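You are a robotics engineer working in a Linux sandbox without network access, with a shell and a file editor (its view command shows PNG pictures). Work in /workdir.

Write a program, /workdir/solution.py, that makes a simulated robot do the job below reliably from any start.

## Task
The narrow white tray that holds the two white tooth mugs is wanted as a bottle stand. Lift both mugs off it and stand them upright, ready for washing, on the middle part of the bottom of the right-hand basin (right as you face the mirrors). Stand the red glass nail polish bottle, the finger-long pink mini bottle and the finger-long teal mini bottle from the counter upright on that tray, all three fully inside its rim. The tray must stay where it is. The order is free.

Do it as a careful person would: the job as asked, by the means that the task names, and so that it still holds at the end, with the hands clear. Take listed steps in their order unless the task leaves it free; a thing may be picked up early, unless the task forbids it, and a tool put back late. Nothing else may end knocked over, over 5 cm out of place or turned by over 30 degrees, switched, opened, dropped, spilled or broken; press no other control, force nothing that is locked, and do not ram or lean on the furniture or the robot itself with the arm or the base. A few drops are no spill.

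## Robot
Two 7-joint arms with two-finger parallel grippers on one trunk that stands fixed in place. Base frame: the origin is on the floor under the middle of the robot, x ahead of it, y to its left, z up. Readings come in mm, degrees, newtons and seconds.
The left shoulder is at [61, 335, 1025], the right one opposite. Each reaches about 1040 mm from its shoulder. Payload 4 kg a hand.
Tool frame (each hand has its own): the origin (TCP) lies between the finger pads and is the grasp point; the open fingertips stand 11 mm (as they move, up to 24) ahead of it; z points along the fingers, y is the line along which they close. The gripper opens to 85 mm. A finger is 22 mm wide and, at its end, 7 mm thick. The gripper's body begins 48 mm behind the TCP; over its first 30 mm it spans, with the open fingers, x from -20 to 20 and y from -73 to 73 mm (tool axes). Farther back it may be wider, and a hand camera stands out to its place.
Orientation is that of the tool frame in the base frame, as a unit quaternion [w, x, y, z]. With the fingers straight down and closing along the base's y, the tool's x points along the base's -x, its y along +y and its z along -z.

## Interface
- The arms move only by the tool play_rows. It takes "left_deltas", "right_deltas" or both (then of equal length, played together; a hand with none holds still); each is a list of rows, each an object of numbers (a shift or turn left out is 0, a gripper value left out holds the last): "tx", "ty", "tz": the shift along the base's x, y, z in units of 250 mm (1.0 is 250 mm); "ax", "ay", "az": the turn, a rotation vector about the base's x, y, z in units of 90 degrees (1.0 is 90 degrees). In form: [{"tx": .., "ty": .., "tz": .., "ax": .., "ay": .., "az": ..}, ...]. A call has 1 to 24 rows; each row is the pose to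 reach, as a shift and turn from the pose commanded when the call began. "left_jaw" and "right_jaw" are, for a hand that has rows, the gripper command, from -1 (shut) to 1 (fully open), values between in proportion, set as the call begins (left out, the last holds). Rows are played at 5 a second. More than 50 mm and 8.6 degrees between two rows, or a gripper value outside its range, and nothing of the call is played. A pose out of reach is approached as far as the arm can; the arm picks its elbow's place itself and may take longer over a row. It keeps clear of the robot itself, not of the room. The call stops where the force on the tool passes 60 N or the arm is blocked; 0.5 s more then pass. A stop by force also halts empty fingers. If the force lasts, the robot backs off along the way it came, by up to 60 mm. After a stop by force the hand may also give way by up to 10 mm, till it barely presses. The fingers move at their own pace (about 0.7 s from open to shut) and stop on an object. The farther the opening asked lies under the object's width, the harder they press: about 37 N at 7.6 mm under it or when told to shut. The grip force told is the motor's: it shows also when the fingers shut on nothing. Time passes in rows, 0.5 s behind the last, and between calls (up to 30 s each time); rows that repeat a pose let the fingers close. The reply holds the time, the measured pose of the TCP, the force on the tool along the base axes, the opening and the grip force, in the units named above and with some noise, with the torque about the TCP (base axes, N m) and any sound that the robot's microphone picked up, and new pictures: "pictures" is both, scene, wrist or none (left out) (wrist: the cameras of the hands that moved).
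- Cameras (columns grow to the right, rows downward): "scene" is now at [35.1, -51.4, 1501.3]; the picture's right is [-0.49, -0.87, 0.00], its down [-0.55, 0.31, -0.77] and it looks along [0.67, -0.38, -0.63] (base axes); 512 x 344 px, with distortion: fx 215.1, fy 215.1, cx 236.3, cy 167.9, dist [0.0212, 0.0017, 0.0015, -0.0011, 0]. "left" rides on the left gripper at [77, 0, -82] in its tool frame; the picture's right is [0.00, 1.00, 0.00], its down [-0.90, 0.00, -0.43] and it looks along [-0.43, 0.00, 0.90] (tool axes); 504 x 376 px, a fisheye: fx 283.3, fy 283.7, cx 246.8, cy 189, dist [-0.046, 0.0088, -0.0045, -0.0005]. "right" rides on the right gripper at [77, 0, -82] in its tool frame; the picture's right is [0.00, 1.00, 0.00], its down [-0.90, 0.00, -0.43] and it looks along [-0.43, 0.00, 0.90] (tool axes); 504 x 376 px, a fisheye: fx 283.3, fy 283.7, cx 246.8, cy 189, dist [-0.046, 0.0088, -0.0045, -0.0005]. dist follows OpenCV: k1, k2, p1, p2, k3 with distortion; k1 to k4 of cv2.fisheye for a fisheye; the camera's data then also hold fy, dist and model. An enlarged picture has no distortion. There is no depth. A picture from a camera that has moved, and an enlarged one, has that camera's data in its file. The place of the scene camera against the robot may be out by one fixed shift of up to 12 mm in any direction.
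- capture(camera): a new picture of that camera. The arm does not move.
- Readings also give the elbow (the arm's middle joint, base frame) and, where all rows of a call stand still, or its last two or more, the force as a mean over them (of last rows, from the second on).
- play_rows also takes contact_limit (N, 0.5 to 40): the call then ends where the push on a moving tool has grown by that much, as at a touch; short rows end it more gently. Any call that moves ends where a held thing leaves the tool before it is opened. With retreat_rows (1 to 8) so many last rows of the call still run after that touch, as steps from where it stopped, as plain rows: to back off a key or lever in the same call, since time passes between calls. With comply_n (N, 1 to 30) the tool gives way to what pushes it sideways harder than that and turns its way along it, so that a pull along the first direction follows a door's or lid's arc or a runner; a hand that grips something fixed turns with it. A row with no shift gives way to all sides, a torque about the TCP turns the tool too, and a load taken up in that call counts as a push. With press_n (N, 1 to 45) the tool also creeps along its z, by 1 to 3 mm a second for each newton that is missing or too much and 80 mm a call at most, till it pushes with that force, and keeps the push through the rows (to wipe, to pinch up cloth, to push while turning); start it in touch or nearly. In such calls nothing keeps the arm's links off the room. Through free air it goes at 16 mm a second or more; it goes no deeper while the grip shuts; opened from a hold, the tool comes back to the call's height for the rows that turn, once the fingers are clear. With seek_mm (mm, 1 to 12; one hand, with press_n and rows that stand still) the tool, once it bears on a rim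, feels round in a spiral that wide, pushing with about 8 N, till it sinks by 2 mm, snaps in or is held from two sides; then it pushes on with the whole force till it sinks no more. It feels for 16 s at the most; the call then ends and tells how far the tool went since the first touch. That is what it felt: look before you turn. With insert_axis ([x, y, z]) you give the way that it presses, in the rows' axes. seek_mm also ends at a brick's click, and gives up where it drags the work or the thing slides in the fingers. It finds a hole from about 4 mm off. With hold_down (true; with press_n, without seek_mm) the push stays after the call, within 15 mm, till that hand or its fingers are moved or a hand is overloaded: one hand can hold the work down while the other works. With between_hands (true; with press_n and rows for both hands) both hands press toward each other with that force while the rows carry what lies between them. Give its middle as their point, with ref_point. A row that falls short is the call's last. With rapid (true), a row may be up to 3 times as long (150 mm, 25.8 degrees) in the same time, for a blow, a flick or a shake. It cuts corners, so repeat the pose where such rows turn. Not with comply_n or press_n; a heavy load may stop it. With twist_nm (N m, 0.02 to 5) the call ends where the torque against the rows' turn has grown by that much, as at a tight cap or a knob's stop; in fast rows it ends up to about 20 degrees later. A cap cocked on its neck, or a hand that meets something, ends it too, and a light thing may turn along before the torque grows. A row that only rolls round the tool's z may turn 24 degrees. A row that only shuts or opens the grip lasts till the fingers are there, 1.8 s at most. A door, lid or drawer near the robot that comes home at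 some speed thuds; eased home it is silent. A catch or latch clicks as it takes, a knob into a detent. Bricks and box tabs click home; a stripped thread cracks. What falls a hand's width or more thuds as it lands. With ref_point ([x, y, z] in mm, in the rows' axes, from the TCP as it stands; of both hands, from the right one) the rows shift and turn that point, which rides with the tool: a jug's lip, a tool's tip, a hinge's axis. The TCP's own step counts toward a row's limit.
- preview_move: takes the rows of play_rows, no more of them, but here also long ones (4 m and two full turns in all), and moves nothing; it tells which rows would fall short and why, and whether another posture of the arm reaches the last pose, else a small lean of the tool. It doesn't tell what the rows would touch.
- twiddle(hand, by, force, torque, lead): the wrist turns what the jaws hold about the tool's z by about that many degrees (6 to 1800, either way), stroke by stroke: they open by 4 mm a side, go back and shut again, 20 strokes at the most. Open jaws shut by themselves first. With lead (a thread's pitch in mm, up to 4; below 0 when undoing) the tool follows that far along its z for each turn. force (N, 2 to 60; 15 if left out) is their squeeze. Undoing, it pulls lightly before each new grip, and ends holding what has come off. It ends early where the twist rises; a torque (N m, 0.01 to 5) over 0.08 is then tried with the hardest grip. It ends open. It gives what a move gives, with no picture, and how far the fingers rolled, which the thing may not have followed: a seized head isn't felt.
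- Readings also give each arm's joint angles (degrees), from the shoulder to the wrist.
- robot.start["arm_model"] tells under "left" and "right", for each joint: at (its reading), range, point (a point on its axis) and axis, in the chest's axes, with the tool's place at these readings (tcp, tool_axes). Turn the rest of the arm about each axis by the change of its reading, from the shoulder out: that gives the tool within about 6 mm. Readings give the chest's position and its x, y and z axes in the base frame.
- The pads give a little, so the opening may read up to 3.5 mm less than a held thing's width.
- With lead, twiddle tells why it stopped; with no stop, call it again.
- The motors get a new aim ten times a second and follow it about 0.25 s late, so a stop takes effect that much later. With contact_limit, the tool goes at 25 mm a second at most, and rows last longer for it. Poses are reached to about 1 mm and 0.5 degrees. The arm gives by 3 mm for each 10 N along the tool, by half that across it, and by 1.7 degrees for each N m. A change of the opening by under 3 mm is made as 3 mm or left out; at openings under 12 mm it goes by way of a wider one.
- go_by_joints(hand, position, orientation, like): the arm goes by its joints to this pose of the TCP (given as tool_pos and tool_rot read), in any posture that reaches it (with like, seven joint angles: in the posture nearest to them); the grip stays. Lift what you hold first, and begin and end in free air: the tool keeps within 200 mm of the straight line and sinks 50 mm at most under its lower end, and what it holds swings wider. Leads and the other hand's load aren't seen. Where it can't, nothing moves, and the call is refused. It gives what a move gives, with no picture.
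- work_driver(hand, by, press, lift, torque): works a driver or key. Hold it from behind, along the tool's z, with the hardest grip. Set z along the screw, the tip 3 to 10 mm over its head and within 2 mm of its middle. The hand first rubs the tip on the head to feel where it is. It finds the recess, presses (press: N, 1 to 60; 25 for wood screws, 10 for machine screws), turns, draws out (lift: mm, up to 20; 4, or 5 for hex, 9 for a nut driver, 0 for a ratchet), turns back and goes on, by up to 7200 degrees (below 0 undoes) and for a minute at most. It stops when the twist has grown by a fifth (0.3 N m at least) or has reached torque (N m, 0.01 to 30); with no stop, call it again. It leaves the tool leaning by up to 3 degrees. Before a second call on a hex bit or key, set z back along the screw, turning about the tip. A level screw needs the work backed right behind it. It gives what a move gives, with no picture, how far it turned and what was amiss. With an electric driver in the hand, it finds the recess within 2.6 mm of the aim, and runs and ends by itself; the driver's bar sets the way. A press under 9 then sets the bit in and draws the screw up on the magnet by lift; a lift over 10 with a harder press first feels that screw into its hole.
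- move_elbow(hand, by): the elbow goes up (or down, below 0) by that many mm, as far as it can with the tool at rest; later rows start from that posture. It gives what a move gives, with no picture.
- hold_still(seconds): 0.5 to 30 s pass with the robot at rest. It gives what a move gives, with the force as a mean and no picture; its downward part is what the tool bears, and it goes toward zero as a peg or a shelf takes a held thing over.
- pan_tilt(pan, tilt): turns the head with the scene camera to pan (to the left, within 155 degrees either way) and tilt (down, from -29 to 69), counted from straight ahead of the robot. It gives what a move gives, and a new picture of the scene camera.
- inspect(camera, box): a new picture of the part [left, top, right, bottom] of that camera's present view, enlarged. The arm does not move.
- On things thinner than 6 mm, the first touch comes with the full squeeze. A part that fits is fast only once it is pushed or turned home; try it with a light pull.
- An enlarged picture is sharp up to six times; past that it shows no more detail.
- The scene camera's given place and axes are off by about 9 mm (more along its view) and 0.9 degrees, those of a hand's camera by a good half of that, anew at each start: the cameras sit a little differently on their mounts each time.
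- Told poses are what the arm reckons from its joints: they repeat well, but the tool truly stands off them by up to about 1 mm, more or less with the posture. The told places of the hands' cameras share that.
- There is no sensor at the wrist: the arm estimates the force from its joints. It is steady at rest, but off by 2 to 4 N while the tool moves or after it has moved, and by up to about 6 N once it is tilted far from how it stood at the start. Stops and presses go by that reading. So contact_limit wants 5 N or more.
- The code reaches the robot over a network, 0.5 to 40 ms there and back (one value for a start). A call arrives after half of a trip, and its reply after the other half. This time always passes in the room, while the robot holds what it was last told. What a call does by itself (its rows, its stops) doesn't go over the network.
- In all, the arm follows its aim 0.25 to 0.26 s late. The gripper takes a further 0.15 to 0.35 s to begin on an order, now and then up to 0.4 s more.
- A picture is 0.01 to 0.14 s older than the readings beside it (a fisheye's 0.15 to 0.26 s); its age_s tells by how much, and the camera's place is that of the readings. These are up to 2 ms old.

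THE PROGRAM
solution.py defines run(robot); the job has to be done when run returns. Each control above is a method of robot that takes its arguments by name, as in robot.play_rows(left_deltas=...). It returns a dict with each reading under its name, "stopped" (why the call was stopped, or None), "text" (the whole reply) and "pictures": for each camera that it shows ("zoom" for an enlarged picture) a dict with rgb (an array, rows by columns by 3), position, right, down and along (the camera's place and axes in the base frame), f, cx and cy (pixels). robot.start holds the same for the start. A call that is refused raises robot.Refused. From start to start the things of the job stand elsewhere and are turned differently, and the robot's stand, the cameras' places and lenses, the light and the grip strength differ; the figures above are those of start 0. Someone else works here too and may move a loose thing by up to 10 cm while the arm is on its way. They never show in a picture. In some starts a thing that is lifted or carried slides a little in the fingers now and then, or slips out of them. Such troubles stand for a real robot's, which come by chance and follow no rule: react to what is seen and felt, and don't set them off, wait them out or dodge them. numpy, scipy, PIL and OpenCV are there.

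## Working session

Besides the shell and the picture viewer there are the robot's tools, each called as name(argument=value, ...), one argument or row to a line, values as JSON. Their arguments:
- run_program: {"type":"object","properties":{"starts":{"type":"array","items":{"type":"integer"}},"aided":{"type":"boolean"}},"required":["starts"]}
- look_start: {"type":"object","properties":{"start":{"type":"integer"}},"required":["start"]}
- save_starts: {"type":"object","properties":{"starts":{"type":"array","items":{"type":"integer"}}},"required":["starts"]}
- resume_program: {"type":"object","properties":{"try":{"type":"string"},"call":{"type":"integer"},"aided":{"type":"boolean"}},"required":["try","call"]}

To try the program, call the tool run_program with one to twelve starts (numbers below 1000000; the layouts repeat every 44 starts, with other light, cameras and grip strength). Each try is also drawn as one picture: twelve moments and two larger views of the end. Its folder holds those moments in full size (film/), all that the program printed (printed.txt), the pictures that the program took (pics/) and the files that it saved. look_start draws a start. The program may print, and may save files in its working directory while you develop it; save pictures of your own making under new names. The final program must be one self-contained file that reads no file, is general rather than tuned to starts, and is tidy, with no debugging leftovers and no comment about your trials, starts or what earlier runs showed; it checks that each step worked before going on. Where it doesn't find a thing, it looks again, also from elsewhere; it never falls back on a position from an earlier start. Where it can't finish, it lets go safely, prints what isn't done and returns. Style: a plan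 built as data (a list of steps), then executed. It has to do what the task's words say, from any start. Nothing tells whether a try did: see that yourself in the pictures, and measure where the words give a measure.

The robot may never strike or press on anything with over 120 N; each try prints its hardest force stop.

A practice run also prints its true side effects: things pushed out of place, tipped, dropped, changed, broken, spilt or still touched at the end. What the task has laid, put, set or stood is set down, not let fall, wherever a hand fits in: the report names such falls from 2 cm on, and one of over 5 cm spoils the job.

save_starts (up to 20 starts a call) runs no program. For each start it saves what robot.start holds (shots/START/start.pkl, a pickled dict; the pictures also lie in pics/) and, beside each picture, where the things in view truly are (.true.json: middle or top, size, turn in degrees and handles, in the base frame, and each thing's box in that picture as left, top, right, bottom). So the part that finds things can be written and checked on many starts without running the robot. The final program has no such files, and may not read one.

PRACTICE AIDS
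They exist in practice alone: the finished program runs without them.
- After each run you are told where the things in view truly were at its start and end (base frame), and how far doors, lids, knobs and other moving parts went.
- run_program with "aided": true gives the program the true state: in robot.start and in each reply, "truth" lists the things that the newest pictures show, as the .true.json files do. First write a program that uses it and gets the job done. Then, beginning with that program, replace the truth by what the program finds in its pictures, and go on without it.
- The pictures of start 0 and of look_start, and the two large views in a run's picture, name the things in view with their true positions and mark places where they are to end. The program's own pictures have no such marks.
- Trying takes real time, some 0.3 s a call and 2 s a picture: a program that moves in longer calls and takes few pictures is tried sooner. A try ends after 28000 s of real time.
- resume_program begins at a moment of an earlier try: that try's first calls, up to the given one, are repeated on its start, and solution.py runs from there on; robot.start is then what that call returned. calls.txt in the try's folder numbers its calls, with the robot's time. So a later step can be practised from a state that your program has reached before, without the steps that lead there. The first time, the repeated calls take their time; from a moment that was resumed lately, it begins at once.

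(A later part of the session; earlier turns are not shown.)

```bash
cd /workdir && cat src/h_plan.py src/i_hand.py
```

```text
# ---------------------------------------------------------------- the plan

GOAL_HALF_U, GOAL_HALF_V = 75.0, 150.0                     # the flat middle part of the basin's bottom
MUG_SPOTS = [flat_pose(u, v, z=BOTTOM_Z) for u, v in ((38, -116), (-18, -52), (15, 105), (-20, -110), (-18, 52))]
RELAY_SPOTS = [flat_pose(u, v, z=BOTTOM_Z) for u, v in ((-10, 65), (15, 115), (-15, 20), (-10, -65))]
SLOT_PATTERNS = [tuple(zip((-47, 0, 47), across)) for across in ((0, 0, 0), (-9, 0, 9), (9, 0, -9), (9, -9, 9), (-9, 9, -9))]
RELAY_SURCHARGE = 8.0


@dataclass
class Step:
    """One thing to do. A spot on the tray is given in the tray's frame, any other in the basin's."""
    action: str
    name: str = None
    spot: Pose = None
    on_tray: bool = False

    def target(self, scene):
        return scene.tray @ self.spot if self.on_tray else self.spot


def tray_margin(tray, point):
    """How far a point lies inside the tray's rim."""
    straight = np.array([TRAY_HALF_LENGTH, TRAY_HALF_WIDTH]) - TRAY_CORNER
    beyond = np.abs(tray.inverse().apply(point)[..., :2]) - straight
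    return TRAY_CORNER - TRAY_WALL - np.linalg.norm(np.maximum(beyond, 0), axis=-1) - np.minimum(beyond.max(-1), 0)


def in_place(scene, name):
    pose, radius = scene.things.get(name), SHAPES[name].radius
    if pose is None or not upright(pose):
        return False
    if name in MUGS:
        return bool((np.abs(pose.place[:2]) + 0.7 * radius < [GOAL_HALF_U, GOAL_HALF_V]).all())
    return scene.tray is not None and tray_margin(scene.tray, pose.place) > radius


def is_free(scene, name, spot, gap=6.0):
    balls = thing_balls(SHAPES[name], spot)
    return all((to_thing(balls[:, :3], SHAPES[other], pose) - balls[:, 3]).min() > gap
               for other, pose in scene.moved(name).things.items())


def ways_to_bring(linkages, scene, name, spot, limit=np.inf):
    """The ways to bring a thing to a spot with one hand, as costs and pairs of visits; the cheapest first."""
    if is_free(scene, name, spot):
        pose = scene.things[name]
        grips = grips_for(SHAPES[name], pose)
        source, target = (Site(linkages, scene, name, at, grips, at is pose) for at in (pose, spot))
        yield from transfers(source, target, limit)


def bringing_cost(*arguments):
    return next((cost for cost, _, _ in ways_to_bring(*arguments)), np.inf)


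def carry_steps(linkages, scene, name, goals):
    """The cost and steps of the best way to any of the goals: directly, or by a stop in the basin for a new grip."""
    best = (np.inf, [])
    for rank, goal in enumerate(goals):
        if best[0] > 12 * rank:
            cost = bringing_cost(linkages, scene, name, goal.target(scene)) + 12 * rank
            best = min(best, (cost, [goal]), key=lambda option: option[0])
    for goal, stop in itertools.product(goals[:2], RELAY_SPOTS):
        if best[0] > RELAY_SURCHARGE + 8 and np.linalg.norm(stop.place - scene.things[name].place) > 30:
            cost = RELAY_SURCHARGE + bringing_cost(linkages, scene, name, stop, best[0] - RELAY_SURCHARGE)
            if cost < best[0]:
                cost += bringing_cost(linkages, scene.moved(name, stop), name, goal.target(scene), best[0] - cost)
                best = min(best, (cost, [Step("leave", name, stop), goal]), key=lambda option: option[0])
    return best[0], [step for leave in best[1] for step in (replace(leave, action="take"), leave)]


def standing_cost(shape, spot):
    """What speaks against a place on the tray: the towel's hem, and too little ledge under it."""
    balls = thing_balls(shape, spot)
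    cloth = (towel_field()(balls[:, :3]) - balls[:, 3]).min()
    support = min(spot.place[0] - LEDGE_FRONT_U, BASIN_HALF_V - abs(spot.place[1]))
    return 14 * ramp(cloth, 12, -6) + 4 * ramp(support, 25, 5)


def tray_goals(linkages, scene, names):
    """A slot on the tray for each of these bottles, in the order in which to fill them."""
    others = functools.reduce(Scene.moved, names, scene)
    sites = {}

    def cost(option, measure):
        filled, total = others, 0.0
        for count, (name, slot) in enumerate(option):
            shape, spot = SHAPES[name], scene.tray @ flat_pose(*slot)
            key = (shape.height, slot, frozenset((SHAPES[other].height, at) for other, at in option[:count]))
            if key not in sites:
                site = Site(linkages, filled, name, spot, grips_for(shape, spot), False)
                sites[key] = (site, standing_cost(shape, spot) if is_free(filled, name, spot) else np.inf)
            total += sites[key][1] + measure(sites[key][0])
            filled = filled.moved(name, spot)
        return total

    options = [tuple(zip(order, slots)) for order in itertools.permutations(names)
               for pattern in SLOT_PATTERNS for slots in itertools.permutations(pattern, len(names))]
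    best = (np.inf, ())
    for bound, option in sorted((cost(option, Site.least_bound), option) for option in options):
        if bound + 1.5 * len(names) >= best[0]:
            break
        best = min(best, (cost(option, Site.least_cost), option))
    return [Step("leave", name, flat_pose(*slot), True) for name, slot in best[1]]


def make_plan(linkages, scene):
    """The steps that are still to do, as far as they can be done from here."""
    steps = []
    while mugs := [name for name in MUGS if name in scene.things and not in_place(scene, name)]:
        options = [carry_steps(linkages, scene, name, [Step("leave", name, spot) for spot in MUG_SPOTS
                                                       if is_free(scene, name, spot)]) for name in mugs]
        more = min(options, key=lambda option: option[0])[1]
        if not more:
            return steps
        steps += more
        scene = scene.moved(more[-1].name, more[-1].spot)
    bottles = [name for name in BOTTLES if name in scene.things and not in_place(scene, name)]
    if bottles and scene.tray is not None:
        for goal in tray_goals(linkages, scene, bottles):
            if more := carry_steps(linkages, scene, goal.name, [goal])[1]:
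                steps += [Step("look_at_tray")] + more
                scene = scene.moved(goal.name, goal.target(scene))
    return steps


# ---------------------------------------------------------------- the hands

class Trouble(Exception):
    """A step has not worked out."""


class NoWay(Trouble):
    """A move could not be made, and nothing has moved."""


class Rig:
    """The robot, its newest readings, and the basin's frame as seen from its base."""

    def __init__(self, robot):
        self.robot, self.readings, self.room = robot, dict(robot.start), flat_pose(0, 0)

    def call(self, control, **arguments):
        try:
            reply = getattr(self.robot, control)(**arguments)
        except self.robot.Refused as refusal:
            raise NoWay(f"{control} was refused: {refusal}") from None
        self.readings.update(reply)
        return reply


class Imprint:
    """The edges that a thing showed the hand's camera when it was gripped, as points on it (tool frame)."""

    def __init__(self, view, shape, held):
        self.held = held
        strength = np.linalg.norm(view.thin_edges, axis=2)
        rows, columns = np.nonzero(strength > 0.6)
        rays = np.c_[(np.c_[columns, rows] - view.centre) / view.focal, np.ones(len(rows))] @ view.pose.turn.T
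        depths = np.arange(36.0, 200.0, 2.0)
        gaps = to_thing(view.pose.place + rays[:, None] * depths[:, None], shape, held)
        least = gaps.min(1)
        depth = depths[(gaps < np.maximum(least, 0)[:, None] + 0.5).argmax(1)]
        fingers = cv2.erode(view.free, np.ones((17, 17)))[rows, columns]
        on_it = np.flatnonzero(np.where(fingers > 1000, least < 2, (least < 0.3) & (depth < fingers - 10)))
        on_it = on_it[::1 + len(on_it) // 400]
        across = np.arctan2(*view.thin_edges[rows, columns][on_it].T[::-1]) / 2
        self.points = view.pose.place + rays[on_it] * depth[on_it, None]
        self.tangents = np.c_[-np.sin(across), np.cos(across), 0 * across] @ view.pose.turn.T

    def scores(self, view, slides, blur):
        """How well the picture fits each slide of (x, z, swivel) between the pads."""
        turns = np.swapaxes(about_y(slides[:, 2]), 1, 2)
        return view.match(self.points @ turns + slides[:, None, [0, 0, 1]] * [1, 0, 1], self.tangents @ turns, 1.0, blur)

    def follow(self, view):
        """The thing's pose in a later picture, and how well it fits."""
        if len(self.points) < 30:
            return self.held, 0.0

        def score(slides, blur):
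            return self.scores(view, slides, blur) - 0.01 * np.log1p(np.square(slides).sum(1))

        steps = np.arange(-21, 21.1, 1.5)
        guesses = grid(steps, steps, np.arange(-30, 31, 3))
        starts = [np.zeros(3)] + peaks(guesses, in_chunks(score, guesses, 4.0), [4, 4, 6], 4)
        fits = [polish_guess(score, start, [1, 1, 1.5], (4.0, 2.5, 1.5), 80) for start in starts]
        (x, z, swivel), quality = max(fits, key=lambda fit: fit[1])
        return Pose(np.array([x, 0, z]), about_y(swivel)) @ self.held, quality


@dataclass
class Load:
    """What a hand holds, and where it came from."""
    name: str
    grip: Grip
    origin: Pose
    imprint: Imprint = None

    @property
    def shape(self):
        return SHAPES[self.name]


class Hand:
    """One arm with its gripper and camera. All poses are in the basin's frame."""

    def __init__(self, rig, side):
        self.rig, self.side, self.load, self.parked = rig, side, None, False
        self.way_out = []                                  # poses that lead back into free air
        self.wide_picture = rig.readings["pictures"][side]
        self.camera = self.base_pose.inverse() @ View.told_pose(self.wide_picture)
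        self.camera_error, self.camera_quality = camera_error(View(self.wide_picture, self.camera), self.width)

    def reading(self, name):
        return np.array(self.rig.readings[f"{self.side}_{name}"], float)

    @property
    def base_pose(self):
        return Pose(self.reading("tool_pos"), Rotation.from_quat(np.roll(self.reading("tool_rot"), -1)).as_matrix())

    @property
    def pose(self):
        return self.rig.room.inverse() @ self.base_pose

    @property
    def angles(self):
        return self.reading("joint angles")

    @property
    def width(self):
        return float(self.reading("gripper_width"))

    @property
    def linkage(self):
        place, axes = (np.array(self.rig.readings[f"chest {name}"], float) for name in ("position", "axes"))
        return Linkage(self.side, self.rig.room.inverse() @ Pose(place, axes.T))

    # ---- moving

    def move(self, control, **arguments):
        """Make a call that moves, and see that the load is still there; returns why it was stopped, or None."""
        stopped = self.rig.call(control, **arguments)["stopped"]
        if stopped and self.load:
            self.rig.call("hold_still", seconds=1.0)
        if self.load and self.width < 0.3 * self.load.grip.width:
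            name, self.load = self.load.name, None
            raise Trouble(f"the {name} has slipped out of the fingers")
        return stopped

    def settle(self):
        self.move("hold_still", seconds=0.5)

    def play(self, shifts_and_turns, **options):
        rows = [dict(zip(("tx", "ty", "tz", "ax", "ay", "az"), np.r_[shift / 250, turn / 90].tolist()))
                for shift, turn in shifts_and_turns]
        return self.move("play_rows", **{f"{self.side}_deltas": rows}, **options)

    def glide(self, pose, stride=25.0, **options):
        """Go straight to a pose; returns what kept the hand from getting there, or None."""
        start, (distance, angle) = self.pose, self.pose.gap(pose)
        count = int(np.ceil(max(distance / stride, angle / 6, 1)))
        path = [self.rig.room @ start.toward(pose, (i + 1) / count) for i in range(count)]
        for first in range(0, count, 24):
            start = self.base_pose
            if stopped := self.play([(each.place - start.place, to_vector(each.turn @ start.turn.T))
                                     for each in path[first:first + 24]], **options):
                return stopped
        short = self.base_pose.place - path[-1].place
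        if np.linalg.norm(short) < 2.5:
            return None
        self.play([(np.clip(short, -25, 25), 0 * short)])  # ease off, so that the next rows count from here
        return f"it was held back by {np.linalg.norm(short):.0f} mm"

    def go(self, pose, **options):
        """As glide, but it has to get there."""
        hindrance = self.glide(pose, **options)
        distance, angle = self.pose.gap(pose)
        if distance > 4 or angle > 3:
            raise Trouble(f"the {self.side} hand fell short: {hindrance}")

    def set_opening(self, width):
        jaw = float(np.clip(2 * width / FULL_OPENING - 1, -1, 1))
        self.play([(0 * UP, 0 * UP)] * 4, **{f"{self.side}_jaw": jaw})

    def back_out(self):
        while self.way_out:
            self.glide(self.way_out[0])
            self.way_out.pop(0)

    def swing(self, stop, splits=2):
        """Go to a stop by the joints; if that is refused, in shorter legs and at last in a straight line."""
        target = self.rig.room @ stop.pose
        try:
            stopped = self.move("go_by_joints", hand=self.side, position=target.place.tolist(),
                                orientation=np.roll(Rotation.from_matrix(target.turn).as_quat(), 1).tolist(),
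                                like=stop.angles.tolist())
        except NoWay:
            if not splits:
                return self.go(stop.pose)
            angles = (self.angles + stop.angles) / 2
            for part in (Stop(Pose(*self.linkage.frames(angles)[2:]), angles), stop):
                self.swing(part, splits - 1)
            return None
        if stopped:
            raise Trouble(f"the {self.side} arm was stopped on its way: {stopped}")
        return None

    def travel(self, goals, scene, other):
        """Go through free air to the handiest of these stops."""
        self.back_out()
        balls = loaded_balls(self.load.shape, self.load.grip) if self.load else hand_balls(self.width)
        router = Router(self.linkage, scene, balls, other.linkage.links(other.angles), self.load and self.load.grip.held)
        route = router.route(Stop(self.pose, self.angles), goals) if goals else None
        if route is None:
            raise NoWay(f"there is no free way for the {self.side} arm")
        self.parked = False
        for stop in route:
            if np.abs(stop.angles - self.angles).max() < 12 and self.pose.gap(stop.pose)[0] < 60:
                self.go(stop.pose)
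            else:
                self.swing(stop)

    # ---- looking

    def look(self, points=None):
        """A picture of the part of the view that holds these points (or all of it), with the fingers blanked out."""
        if points is None:
            picture = self.rig.call("capture", camera=self.side)["pictures"][self.side]
        else:
            wide = View(self.wide_picture, self.pose @ self.camera @ self.camera_error)
            pixels = wide.project(points)
            low, high = np.clip(pixels.min(0), 0, wide.size - 60), np.clip(pixels.max(0), 60, wide.size)
            reply = self.rig.call("inspect", camera=self.side, box=np.r_[low, high].round().tolist())
            picture = reply["pictures"]["zoom"]
        view = View(picture, self.rig.room.inverse() @ View.told_pose(picture) @ self.camera_error)
        for block in finger_blocks(self.width):
            view.hide(self.pose.apply(block))
        return view

    def look_at_load(self):
        """A picture of the load, in the tool's frame."""
        self.settle()
        held = self.load.imprint.held if self.load.imprint else self.load.grip.held
        view = self.look(box_round(self.pose @ held, self.load.shape, 14))
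        view.pose = self.pose.inverse() @ view.pose
        return view

    def follow_load(self):
        """See how the load sits in the fingers by now; returns whether it has shifted much."""
        before = self.load.grip.held
        held, quality = self.load.imprint.follow(self.look_at_load())
        distance, angle = before.gap(held)
        if quality > 0.3 and (distance > 1.5 or angle > 1.5):
            self.load.grip = replace(self.load.grip, held=held)
            return distance > 7 or angle > 6
        return False
```

```bash
cd /workdir && cat src/j_watch.py src/k_job.py; 
```

```text
# ---------------------------------------------------------------- looking for the things

@dataclass(frozen=True)
class Area:
    """A part of the furniture on which things may be."""
    low: tuple
    high: tuple

    def places(self, step):
        return grid(*(np.arange(a, b, step) for a, b in zip(self.low, self.high)))

    def holds(self, point):
        return bool(((point[:2] > np.subtract(self.low, 15)) & (point[:2] < np.add(self.high, 15))).all())

    def tiles(self):
        cuts = [np.linspace(a, b, 1 + int(np.ceil((b - a) / 230))) for a, b in zip(self.low, self.high)]
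        spans = itertools.product(*(zip(cut, cut[1:]) for cut in cuts))
        return [Area(*zip(*span)) for span in spans]

    def corners(self, scene):
        z = support(scene, np.mean([self.low, self.high], 0)[None])[0]
        return grid(*([a - 40, b + 40] for a, b in zip(self.low, self.high)), [z, z + 95])


LEDGE = Area((150, -280), (270, 300))
BOTTOM = Area((-75, -200), (110, 200))
COUNTER = Area((-90, -640), (272, -296))


def support(scene, places):
    """The height of the surface at each (u, v)."""
    u, v = places[:, 0], np.abs(places[:, 1])
    ledge = np.full(len(places), TRAY_FLOOR_Z)
    if scene.tray is not None:
        ledge[tray_margin(scene.tray, np.c_[places[:, :2], ledge]) < 0] = LEDGE_Z
    hollow = np.interp(v, *zip(*HOLLOW_PROFILES[-1][1]))
    return np.where(places[:, 1] < -BASIN_HALF_V, COUNTER_Z, np.where(u > LEDGE_FRONT_U - 10, ledge, hollow))


def box_round(pose, shape, margin):
    reach = shape.radius + margin
    return pose.apply(grid([-reach, reach], [-reach, reach], [-margin / 2, shape.height + margin / 2]))


def with_hidden(view, things):
    """The same view, knowing what these things and the towel cover."""
    view = copy.copy(view)
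    for i in range(len(TOWEL_HEM) - 1):
        view.hide(np.r_[TOWEL_HEM[i:i + 2], TOWEL_WAIST[i:i + 2]], view.local(TOWEL_HEM[i:i + 2])[:, 2].min())
    for name, pose in things.items():
        hide_thing(view, SHAPES[name], pose)
    return view


@dataclass
class Find:
    pose: Pose
    edges: float
    colours: float
    shape: Shape

    @property
    def middle(self):
        return self.pose.apply(UP * self.shape.height / 2)[:2]

    @property
    def score(self):
        """Over 1 where the thing is surely there."""
        if self.shape is MUG:
            return min(self.edges / 0.36, self.colours / 0.3 + 0.5)
        return min((self.edges + 0.5 * self.colours) / 0.62, self.colours / 0.3)


def find_standing(view, scene, shape, places, step):
    def placing(some):
        return np.c_[some, support(scene, some)], np.tile(UP, (len(some), 1))

    return Find(*fit_thing(view, shape, placing, places, [0.7 * step] * 2), shape)


def find_lying(view, scene, shape, places, step):
    def placing(some):
        axes = about_z(some[:, 2])[..., 0]
        middles = np.c_[some[:, :2], support(scene, some) + shape.lying_height]
        return middles - axes * shape.height / 2, axes

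    turns = np.arange(0, 360, 15)
    guesses = np.c_[np.repeat(places, len(turns), 0), np.tile(turns, len(places))]
    return Find(*fit_thing(view, shape, placing, guesses, [0.7 * step, 0.7 * step, 7], 5), shape)


def free_places(scene, shape, places):
    """Those places where the thing would not be inside the furniture or another thing."""
    middles = np.float32(np.c_[places, support(scene, places) + shape.radius + 8])
    free = furniture_field()(middles) > 0.75 * shape.radius
    for name, pose in scene.things.items():
        apart = np.linalg.norm(places - pose.apply(UP * SHAPES[name].height / 2)[:2], axis=1)
        free &= apart > 0.8 * (shape.radius + SHAPES[name].radius)
    return places[free]


def find_near(view, scene, name, reach=24.0):
    """A thing close to where it is believed to be."""
    shape, pose, others = SHAPES[name], scene.things[name], scene.moved(name)
    places = pose.apply(UP * shape.height / 2)[:2] + Area((-reach, -reach), (reach, reach)).places(2.5)
    return (find_standing if upright(pose) else find_lying)(with_hidden(view, others.things), others, shape, places, 2.5)


def find_tray(view, scene, guesses):
    return fit_tray(with_hidden(view, scene.things), guesses)


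def search_tray(views, scene):
    """The tray anywhere on the ledge, but under the things there if there are several; None if it doesn't show."""
    on_ledge = [pose.place for pose in scene.things.values() if LEDGE.holds(pose.place) and upright(pose)]
    yaws, fits = np.arange(-90, 90, 6), [(None, 0.25)]
    for tile, view in views:
        places = tile.places(4.0)
        if len(on_ledge) > 1:
            places = places[np.linalg.norm(places - np.mean(on_ledge, 0)[:2], axis=1) < 30]
        if len(places):
            fits.append(find_tray(view, scene, np.c_[np.repeat(places, len(yaws), 0), np.tile(yaws, len(places))]))
    return max(fits, key=lambda fit: fit[1])[0]


# ---------------------------------------------------------------- doing the job

@dataclass(frozen=True)
class Sight:
    """A look by a hand camera at a point, from a distance, at a slant from the vertical and toward a heading."""
    point: tuple
    distance: float
    slant: float
    heading: float
    areas: tuple = ()

    def stops(self, linkage):
        stops = []
        for off_slant, off_heading, over in itertools.product((0, -10, 10), (0, -20, 20), (False, True)):
            slant, heading = self.slant + off_slant, self.heading + off_heading
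            turn = tool_turn(heading, slant + 15, 180) if over else tool_turn(heading, slant - 15)
            eye = self.point - self.distance * tool_turn(heading, slant)[:, 2]
            extra = abs(off_slant) / 10 + abs(off_heading) / 20
            stops += [replace(stop, strain=stop.strain + extra)
                      for stop in stops_at(linkage, [Pose(eye - turn @ [77, 0, -82], turn)], ELBOW_SWINGS[::2])]
        return stops


BASIN_SIGHT = Sight((110, 20, 900), 470, 42, 0, (LEDGE, BOTTOM))
SIGHTS = (
    BASIN_SIGHT,
    Sight((50, -450, 830), 400, 32, 15, (COUNTER,)),
    Sight((130, 90, 900), 400, 42, 42, (LEDGE, BOTTOM)),
    Sight((80, -450, 830), 380, 40, -25, (COUNTER,)),
    Sight((130, 40, 900), 420, 42, -42, (LEDGE, BOTTOM)),
    Sight((60, -430, 830), 380, 35, 55, (COUNTER,)),
    Sight((10, 0, 850), 400, 12, 0, (BOTTOM,)),
)
CAREFUL_PUSH, LIGHT_TOUCH = 14.0, 6.0                      # N


class Job:
    """The robot at work. Each kind of step of the plan is a method of the same name."""

    def __init__(self, robot):
        self.rig = Rig(robot)
        self.hands = {side: Hand(self.rig, side) for side in ("left", "right")}
        self.scene = Scene()

    @property
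    def linkages(self):
        return [hand.linkage for hand in self.hands.values()]

    def other(self, hand):
        return next(each for each in self.hands.values() if each is not hand)

    # ---- getting about

    def park(self, hand):
        if not hand.parked:
            linkage = hand.linkage
            poses = [Pose(linkage.mount.place + about_z(heading) @ [380, 0, 125], tool_turn(heading + spin, 0))
                     for heading in linkage.outward * np.array([50, 65, 80]) for spin in (0, 90, 180, 270)]
            hand.travel(stops_at(linkage, poses, ELBOW_SWINGS[::2]), self.scene, self.other(hand))
            hand.parked = True

    def travel(self, hand, goals):
        self.park(self.other(hand))
        hand.travel(goals, self.scene, self.other(hand))

    def go_to_see(self, sight):
        """Bring a hand's camera to a sight; a hand that is at work already is asked first."""
        options = []
        for hand in self.hands.values():
            router = Router(hand.linkage, self.scene, hand_balls(FULL_OPENING), [])
            if stops := router.in_the_open(sight.stops(hand.linkage)):
                effort = min(stop.strain for stop in stops) + hand.pose.gap(stops[0].pose)[0] / 400
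                options.append((effort + 2 * hand.parked, hand.side, stops))
        for _, side, stops in sorted(options):
            hand = self.hands[side]
            try:
                self.travel(hand, stops)
            except NoWay:
                continue
            if hand.width < FULL_OPENING - 2:
                hand.set_opening(FULL_OPENING)
            hand.settle()
            return hand
        return None

    # ---- looking

    def find_basin(self):
        picture, (pan, tilt) = self.rig.readings["pictures"]["scene"], self.rig.readings["head pan, tilt"]
        fits = []
        for more_pan, more_tilt in ((0, -12), (25, -8), (-25, -8), (55, -8), (-55, -8), (0, 0)):
            fits.append(find_vanity(View(picture, View.told_pose(picture))))
            if fits[-1][1] > 0.33:
                break
            picture = self.rig.call("pan_tilt", pan=pan + more_pan, tilt=tilt + more_tilt)["pictures"]["scene"]
        self.rig.room = max(fits, key=lambda fit: fit[1])[0]
        for heading in (0, 25, -25):
            if hand := self.go_to_see(replace(BASIN_SIGHT, heading=heading)):
                correction, quality = refit_basin(hand.look())
                if quality > 0.25:
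                    self.rig.room = self.rig.room @ correction
                    return
        raise Trouble("the basin was not found")

    def search(self, hand, area, names, seen, lying):
        """Look over an area and add to seen whichever of these things show there."""
        views = [(tile, hand.look(tile.corners(seen))) for tile in area.tiles()]
        for name in names:
            shape, finds = SHAPES[name], []
            for tile, view in views:
                for finder, step in [(find_standing, 4.0)] + [(find_lying, 7.0)] * lying:
                    places = free_places(seen, shape, tile.places(step))
                    finds += [finder(view, seen, shape, places, step)] if len(places) else []
            finds = [find for find in finds if find.score > 1 and len(free_places(seen, shape, find.middle[None]))]
            if finds:
                seen.things[name] = max(finds, key=lambda find: find.score).pose
                for _, view in views:
                    hide_thing(view, shape, seen.things[name], depth=0)
        if area is LEDGE and seen.tray is None:
            seen.tray = search_tray(views, seen)

    def expected(self, name, area):
        alike = [pose for other, pose in self.scene.things.items() if SHAPES[other] is SHAPES[name]]
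        return any(area.holds(pose.place) for pose in alike) if alike else area is (LEDGE if name in MUGS else COUNTER)

    def survey(self):
        """Find all things anew, from more sides and in more places as long as one is missing."""
        seen = replace(self.scene, things={})
        for rank, sight in enumerate(SIGHTS[:2] + SIGHTS):
            def wanted(area):
                return [name for name in SHAPES if name not in seen.things and (rank >= 2 or self.expected(name, area))]

            def worth_a_look(area):
                return wanted(area) or (seen.tray is None and area is LEDGE)

            if any(map(worth_a_look, sight.areas)) and (hand := self.go_to_see(sight)):
                for area in filter(worth_a_look, sight.areas):
                    self.search(hand, area, wanted(area), seen, lying=rank >= 2)
        self.scene = seen
        if seen.tray is not None and any(LEDGE.holds(seen.things[name].place) for name in BOTTLES if name in seen.things):
            self.look_at_tray()

    def confirm(self, hand, name):
        """Check that a thing is about where it should be, and note its exact pose."""
        hand.settle()
        view = hand.look(box_round(self.scene.things[name], SHAPES[name], 30))
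        find = find_near(view, self.scene, name)
        if find.score < 0.85:
            raise Trouble(f"the {name} isn't where it was expected")
        self.scene.things[name] = find.pose

    def look_at_tray(self, _step=None):
        """Measure the tray, and what stands on it, from close by."""
        for heading in (0, 35, -35):
            if not (hand := self.go_to_see(Sight(tuple(self.scene.tray.place), 290, 38, heading))):
                continue
            view = hand.look(self.scene.tray.apply(grid([-95, 95], [-60, 60], [0, 70])))
            on_it = [name for name, pose in self.scene.things.items() if tray_margin(self.scene.tray, pose.place) > -30]
            for name in on_it:
                if (find := find_near(view, self.scene, name, 12.0)).score > 0.85:
                    self.scene.things[name] = find.pose
            near = np.arange(-20, 21, 2.5)
            guess = np.r_[self.scene.tray.place[:2], azimuth(self.scene.tray.turn[:, 0])]
            tray, quality = find_tray(view, self.scene, guess + grid(near, near, np.arange(-24, 25, 4)))
            if quality > 0.35:
                self.scene.tray = tray
                return
        self.scene.tray = None
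        raise Trouble("the tray isn't where it was expected")

    # ---- taking

    def go_to_take(self, name, spot):
        """Go to where the best of the ways to bring a thing to a spot begins; returns its first visit."""
        for _, take, leave in itertools.islice(ways_to_bring(self.linkages, self.scene, name, spot), 12):
            hand, balls = self.hands[take.side], loaded_balls(SHAPES[name], take.grip)
            if Router(hand.linkage, self.scene.moved(name), balls, [], take.grip.held).route(take.exit, leave.entries):
                try:
                    self.travel(hand, take.entries)
                    return take
                except NoWay:
                    continue
        raise Trouble(f"no hand can bring the {name} to its place")

    def approach(self, name, visit):
        """Bring the open fingers round a thing, looking on the way; returns False if it stands too far off for that."""
        hand, planned = self.hands[visit.side], self.scene.things[name]
        hand.set_opening(visit.grip.opening(taking=True))
        for leg in (visit.empty_way[0], 0 * UP):
            self.confirm(hand, name)
            moved = self.scene.things[name].place - planned.place
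            if np.linalg.norm(moved) > 7:
                return False
            hand.way_out.insert(0, hand.pose)
            hand.go(visit.tool.shifted(moved + leg), contact_limit=CAREFUL_PUSH)
        return True

    def take(self, step):
        name = step.name
        for _ in range(3):
            visit = self.go_to_take(name, step.target(self.scene))
            self.scene.failures.append(visit.tool)
            if self.approach(name, visit):
                break
            self.scene.failures.pop()
        else:
            raise Trouble(f"the {name} can't be got at")
        hand, grip = self.hands[visit.side], visit.grip
        hand.set_opening(0)
        if abs(hand.width + 1.5 - grip.width) > 4 + 0.1 * grip.width or hand.width < 0.3 * grip.width:
            hand.set_opening(grip.opening(taking=True))
            raise Trouble(f"the fingers did not shut on the {name}")
        self.scene.failures.pop()
        self.scene = self.scene.moved(name)
        hand.load = Load(name, grip, hand.pose @ grip.held)
        hand.load.imprint = Imprint(hand.look_at_load(), hand.load.shape, grip.held)
        hand.way_out = [hand.pose.shifted(shift) for shift in visit.loaded_way]
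        hand.back_out()

    # ---- leaving

    def go_to_leave(self, hand, spot):
        """Carry the load to just over a spot, watching how it sits; returns the visit and the pose it is to rest in."""
        hand.follow_load()
        for _ in range(4):
            site = Site([hand.linkage], self.scene, hand.load.name, spot, [hand.load.grip], False)
            for visit in itertools.islice(site.options_from(hand.angles), 8):
                try:
                    self.travel(hand, visit.entries)
                    break
                except NoWay:
                    continue
            else:
                raise Trouble(f"the {hand.load.name} can't be set down there as it is held")
            resting = visit.tool @ visit.grip.held
            if hand.follow_load():
                continue
            for leg in (visit.loaded_way[0], LIFT * UP):
                hand.way_out.insert(0, hand.pose)
                hand.go((resting @ hand.load.grip.held.inverse()).shifted(leg), contact_limit=CAREFUL_PUSH)
            if not hand.follow_load():
                return visit, resting
            hand.back_out()
        raise Trouble(f"the {hand.load.name} keeps sliding in the fingers")

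    def put_down(self, hand, spot, most_early=LIFT):
        """Lower the load till it is felt to stand, no more than so many mm early; then let go and look."""
        visit, resting = self.go_to_leave(hand, spot)
        name, grip = hand.load.name, hand.load.grip
        tool = resting @ grip.held.inverse()
        hand.way_out.insert(0, tool.shifted(LIFT * UP))
        hand.go(tool.shifted(LIFT * UP), contact_limit=CAREFUL_PUSH)
        for depth in (7, 16):
            if hand.glide(tool.shifted(-depth * UP), stride=2.5, contact_limit=LIGHT_TOUCH):
                break
        early = hand.pose.place[2] - tool.place[2]
        if early > most_early:
            raise Trouble(f"the {name} met something {early:.0f} mm above its place")
        hand.load, self.scene = None, self.scene.moved(name, spot)
        hand.way_out = [hand.pose.shifted(shift) for shift in visit.empty_way]
        hand.set_opening(grip.opening(taking=False))
        hand.back_out()
        self.confirm(hand, name)

    def leave(self, step):
        hand = next(hand for hand in self.hands.values() if hand.load)
        self.put_down(hand, step.target(self.scene), 6.5 if step.on_tray else LIFT)

    def empty_the_hands(self):
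        """Set down whatever is held, in the basin or where it came from, and get the hands into free air."""
        for hand in self.hands.values():
            spots = RELAY_SPOTS + MUG_SPOTS + [hand.load.origin] if hand.load else []
            for spot in spots:
                try:
                    hand.back_out()
                    if hand.load and is_free(self.scene, hand.load.name, spot):
                        self.put_down(hand, spot)
                except Trouble as trouble:
                    print(trouble)
            if hand.load:
                above, opening = hand.pose, hand.load.grip.opening(taking=False)
                hand.glide(above.shifted((COUNTER_Z - above.place[2]) * UP), stride=5.0, contact_limit=LIGHT_TOUCH)
                hand.load, hand.way_out = None, [above]
                hand.set_opening(opening)
            hand.back_out()


def attempt(action):
    """Do something and tell what got in the way; returns whether nothing did."""
    try:
        action()
        return True
    except Trouble as trouble:
        print(trouble)
        return False


def run(robot):
    job = Job(robot)
    if attempt(job.find_basin):
        for _ in range(8):
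            if attempt(job.survey):
                plan = make_plan(job.linkages, job.scene)
                if not plan:
                    break
                all(attempt(functools.partial(getattr(job, step.action), step)) for step in plan)
            attempt(job.empty_the_hands)
        for hand in job.hands.values():
            attempt(functools.partial(job.park, hand))
    undone = [name for name in SHAPES if not in_place(job.scene, name)]
    print("Not in place: " + ", ".join(undone) if undone else "Everything is in place.")
```

```bash
cd /workdir && cat dbg.py lg.py build.sh replay.py showf.py
```

```text
# ======================================================================== development harness
import pickle, time, traceback
np.set_printoptions(precision=1, suppress=True, linewidth=170)
_LOG, _T0, _REC, _DRAW, _TRUTH, _G = [], time.time(), [], [], [], globals()
_print = print
def log(*a):
    _LOG.append(f"[{len(_REC)}] " + " ".join(f"{x:.2f}" if isinstance(x, float) else str(x) for x in a))
    if _G.get("_ECHO"): _print(_LOG[-1])
def print(*a):
    log("PRINT", *a); _print(f"[{len(_REC)}]", *a)

class _Recorder:
    def __init__(s, robot): s.r, s.start, s.Refused = robot, robot.start, robot.Refused
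    def __getattr__(s, name):
        def f(**k):
            try: reply = getattr(s.r, name)(**k)
            except s.r.Refused as e:
                _REC.append((name, k, str(e))); log("REFUSED", name, str(e)); raise
            _REC.append((name, k, reply))
            if reply.get("stopped"): log("STOPPED", name, reply["stopped"][:110])
            if reply.get("pictures") and "truth" in reply:
                t = reply["truth"]; _TRUTH[:] = t["things"] if isinstance(t, dict) else t
            for line in reply["text"].splitlines():
                if "sound" in line.lower() or "heard" in line.lower(): log("SOUND", line[:120])
            return reply
        return f

def _wrap(owner, name, after):
    inner = owner[name] if isinstance(owner, dict) else getattr(owner, name)
    def outer(*a, **k):
        t = time.time(); r = inner(*a, **k); after(r, time.time() - t, *a, **k); return r
    if isinstance(owner, dict): owner[name] = outer
    else: setattr(owner, name, outer)

_TRUE_NAME = {"first mug": "tooth mug", "second mug": "tooth mug", "nail polish": "nail polish", "pink mini bottle": "mini body lotion bottle", "teal mini bottle": "mini shampoo bottle", "tray": "mug tray"}
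def _true(name, middle):
    found = [(_JOB.rig.room.inverse().apply(t["centre"]), t) for t in _TRUTH if t["name"] == _TRUE_NAME[name] and "centre" in t]
    return min(found, key=lambda f: np.linalg.norm(f[0] - middle)) if found else (None, None)
def _err(name, middle):
    p, t = _true(name, middle)
    return "" if t is None else f"ERR {middle - p} tilt{t.get('tilt')}"
def _desc(v):
    z, x = v.tool.turn[:, 2], v.tool.turn[:, 0]
    return f"{v.side} sur{v.grip.surcharge:.0f} t{polar(-z):.0f}{'u' if x[2] <= 0 else 'o'} h{azimuth(z) if polar(-z) > 1 else azimuth(-x):.0f} c{v.cost:.1f} at{v.tool.place} empty{v.empty_way.ravel().round().astype(int).tolist()} loaded{v.loaded_way.ravel().round().astype(int).tolist()}"
def _mark(view, find, tag):
    if _G.get("_ECHO"): _DRAW.append((len(_REC), tag, view.picture, view.pose, view.free.copy(), find, list(_TRUTH), _JOB.rig.room))
def _name(shape): return next(n for n, s in SHAPES.items() if s is shape)
def _f(tag):
    def after(r, dt, view, *a, **k):
        if r.score > 0.6 or len(a[2]) == 400:
            log(tag, _name(r.shape), r.pose.place, f"e{r.edges:.2f} c{r.colours:.2f} s{r.score:.2f}", _err(_name(r.shape), r.pose.apply(UP * r.shape.height / 2)))
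            _mark(view, r, tag)
    return after
for _n, _t in (("find_standing", "stand"), ("find_lying", "lie")): _wrap(_G, _n, _f(_t))
def _tray(r, dt, view, *a):
    t = _true("tray", r[0].place)[1]
    log("tray", r[0].place, float(azimuth(r[0].turn[:, 0])), r[1], _err("tray", r[0].place + 2 * UP), "" if t is None else f"yaw {wrap(azimuth(_JOB.rig.room.turn @ r[0].turn[:, 0]) - t['yaw'] - 90, 180):.1f}")
    _mark(view, r[0], "tray")
_wrap(_G, "find_tray", _tray)
def _follow(r, dt, s, view):
    hand = next(h for h in _JOB.hands.values() if h.load); half = UP * hand.load.shape.height / 2
    d = r[0] @ s.held.inverse(); p, t = _true(hand.load.name, (hand.pose @ r[0]).apply(half)); text = ""
    if t: text = f"TRUE shift {hand.pose.inverse().apply(p) - s.held.apply(half)} tilt {t.get('tilt')} (est {polar((hand.pose @ r[0]).turn[:, 2]):.1f})"
    log("held", hand.load.name, f"n{len(s.points)} shift {r[0].apply(half) - s.held.apply(half)} swivel {to_vector(d.turn)[1]:.1f} q{r[1]:.2f} q0 {s.scores(view, np.zeros((1, 3)), 1.5)[0]:.2f} w{hand.width}", text)
    _mark(view, (s.points, d), "held")
_wrap(Imprint, "follow", _follow)
def _imprint(r, dt, s, view, shape, held):
    hand = next(h for h in _JOB.hands.values() if h.load); half = UP * shape.height / 2
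    p, t = _true(hand.load.name, (hand.pose @ held).apply(half))
    log("imprint", len(s.points), "" if t is None else f"TRUE shift {hand.pose.inverse().apply(p) - held.apply(half)} tilt {t.get('tilt')}")
    _mark(view, (s.points, flat_pose(0, 0)), "held")
_wrap(Imprint, "__init__", _imprint)
_wrap(_G, "find_vanity", lambda r, dt, *a: log("vanity", r[0].place, float(azimuth(r[0].turn[:, 0])), r[1]))
_wrap(_G, "refit_basin", lambda r, dt, view: (log("refit", r[0].place, float(azimuth(r[0].turn[:, 0])), r[1]), _mark(view, r[0], "basin")))
_wrap(_G, "camera_error", lambda r, dt, *a: log("camera", r[0].place, r[1]))
_wrap(_G, "make_plan", lambda r, dt, *a: log("PLAN", f"{dt:.0f}s", [(s.name[:6], *s.spot.place[:2].round().tolist()) for s in r if s.action == "leave"]))
_wrap(Router, "route", lambda r, dt, s, *a: (r is None or dt > 1.5 or len(r) > 2) and log("route", s.linkage.side, f"{dt:.1f}s", r and [x.pose.place.round().tolist() for x in r]))
_wrap(Hand, "swing", lambda r, dt, s, stop, *a: np.abs(stop.angles - s.angles).max() > 12 and log("posture off", stop.angles.round(), s.angles.round()))
_wrap(Hand, "set_opening", lambda r, dt, s, w: w < 80 and log("opening", float(w), "->", s.width, "F", s.reading("ft_force"), s.pose.place))
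_wrap(Hand, "glide", lambda r, dt, s, p, **k: (r or k.get("stride")) and log("glide", (r or "")[:25], s.pose.place - p.place, "F", s.reading("ft_force"), s.angles.round()))
_wrap(Job, "__init__", lambda r, dt, s, robot: _G.__setitem__("_JOB", s))
def _room(r, dt, s):
    t = [t for t in _TRUTH if t["name"] == "far basin"]
    log("room", s.rig.room.place, float(azimuth(s.rig.room.turn[:, 0])), f"TRUE at {s.rig.room.inverse().apply(t[0]['top'])} yaw {t[0]['yaw']}" if t else "")
_wrap(Job, "find_basin", _room)
_wrap(Job, "survey", lambda r, dt, s: log("SURVEY", f"{dt:.0f}s", {n[:6]: p.place.round().tolist() + [round(polar(p.turn[:, 2]))] for n, p in s.scene.things.items()}))
_wrap(Job, "go_to_take", lambda r, dt, s, name, spot: log("TAKE", name, _desc(r)))
_wrap(Job, "go_to_leave", lambda r, dt, s, hand, spot: log("LEAVE", hand.load.name, spot.place, _desc(r[0])))
_run = run
def run(robot):
    try: _run(_Recorder(robot))
    except Exception:
        if _G.get("_ECHO"): raise
        print(traceback.format_exc())
    if _G.get("_ECHO"): return
    _print(f"calls {len(_REC)} real {time.time() - _T0:.0f}s")
    open("log.txt", "w").write("\n".join(_LOG) + "\n")
    pickle.dump((robot.start, _REC), open("rec.pkl", "wb"))
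"""python lg.py RUN [from] [to] [regex]: the log without weak or far-off finds"""
import sys,re
lo=int(sys.argv[2]) if len(sys.argv)>2 else 0;hi=int(sys.argv[3]) if len(sys.argv)>3 else 10**6
pat=sys.argv[4] if len(sys.argv)>4 else '.'
L=open('runs/'+sys.argv[1]+'/log.txt').read().splitlines()
for k,l in enumerate(L):
    m=re.match(r'\[(\d+)\]',l)
    if not m or not lo<=int(m[1])<=hi or not re.search(pat,l): continue
    s=re.search(r' s(\d\.\d+)',l)
    if s and float(s[1])<1 and not (k+1<len(L) and 'PRINT' in L[k+1]): continue
    if re.search(r'\] (opening [1-9]|STOPPED play_rows.*as much as)',l): continue
    l=re.sub(r' +',' ',l).replace('[ ','[').replace(' ]',']').replace(' mini bottle','').replace('first mug','mug').replace('nail polish','polish').replace('. ',' ').replace('.]',']').replace(' tilt0','')
    print(l[:200])
#!/bin/bash
cd /workdir
if [ "$1" = final ]; then cat src/[a-y]_*.py > solution.py; else cat src/[a-y]_*.py dbg.py > solution.py; fi
python -c "import ast;ast.parse(open('/workdir/solution.py').read())"
"""python replay.py RUN LAST : re-run the run's own solution on its recorded replies; keeps drawn finds in finds.pkl"""
import sys,pickle,os
import numpy as np,cv2
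class End(BaseException): pass
class Fake:
    class Refused(Exception): pass
    def __init__(s,run,last):
        s.start,s.rec=pickle.load(open(run+'/rec.pkl','rb'));s.i=0;s.last=min(last,len(s.rec))
    def __getattr__(s,name):
        def f(**k):
            if s.i>=s.last: raise End()
            n,a,r=s.rec[s.i];s.i+=1
            if n!=name: print('DIVERGED at',s.i,n,name);raise End()
            if isinstance(r,str): raise s.Refused(r)
            return r
        return f
def replay(run,last=10**6,src=None,echo=False):
    import types
    m=types.ModuleType('sol');sys.modules['sol']=m;G=m.__dict__
    exec(compile(open(src or run+'/solution.py').read(),'sol','exec'),G);G['_ECHO']=True
    if not echo: G['_print']=lambda *a:None
    try: G['run'](Fake(run,last))
    except End: pass
    return G
if __name__=='__main__':
    run=sys.argv[1];G=replay(run,int(sys.argv[2]) if len(sys.argv)>2 else 10**6)
    out=[]
    for i,tag,pic,pose,free,f,truth,room in G['_DRAW']:
        d=dict(i=i,tag=tag,pic=pic,pose=(pose.place,pose.turn),free=free,truth=truth,room=(room.place,room.turn))
        if tag=='held': d.update(name=tag,points=f[0],fit=(f[1].place,f[1].turn))
        elif hasattr(f,'shape'): d.update(name=G['_name'](f.shape),fit=(f.pose.place,f.pose.turn),e=f.edges,c=f.colours)
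        else: d.update(name=tag,fit=(f.place,f.turn))
        out.append(d)
    pickle.dump(out,open(run+'/finds.pkl','wb'));print(len(out),'finds')
from dev import *
def overlay(d,fit=None,col=(0,255,0),im=None):
    v=View(d['pic'],Pose(*d['pose']));p=fit or Pose(*d['fit']);v.free=d['free']
    if im is None:
        im=v.rgb.copy();m=d['free']<5000;im[m]=im[m]*0.85+np.array([0,0,35]);im=im.clip(0,255).astype(np.uint8)
    if d['tag']=='tray': pts=tray_outline()[0]@p.turn.T+p.place*[1,1,0]
    elif d['tag']=='basin': pts=p.apply(basin_outline(10)[0])
    elif d['tag']=='held': pts=p.apply(d['points'])
    else:
        o=Facing(v,SHAPES[d['name']],p.place[None],p.turn[None,:,2]).outline();loc=v.local(o[0]);pts=o[0][(o[2]*v.sees(v.lens(loc),loc))>0.2]
    draw(v,pts,col,im);cv2.putText(im,f"{d['i']} {d['tag']}",(5,20),0,0.6,(255,255,0),2);return im
if __name__=='__main__':
    F=pickle.load(open(sys.argv[1]+'/finds.pkl','rb'));idx=list(map(int,sys.argv[2:]))
    mont([overlay(d) for d in F if d['i'] in idx],'v/a.png',3)
```

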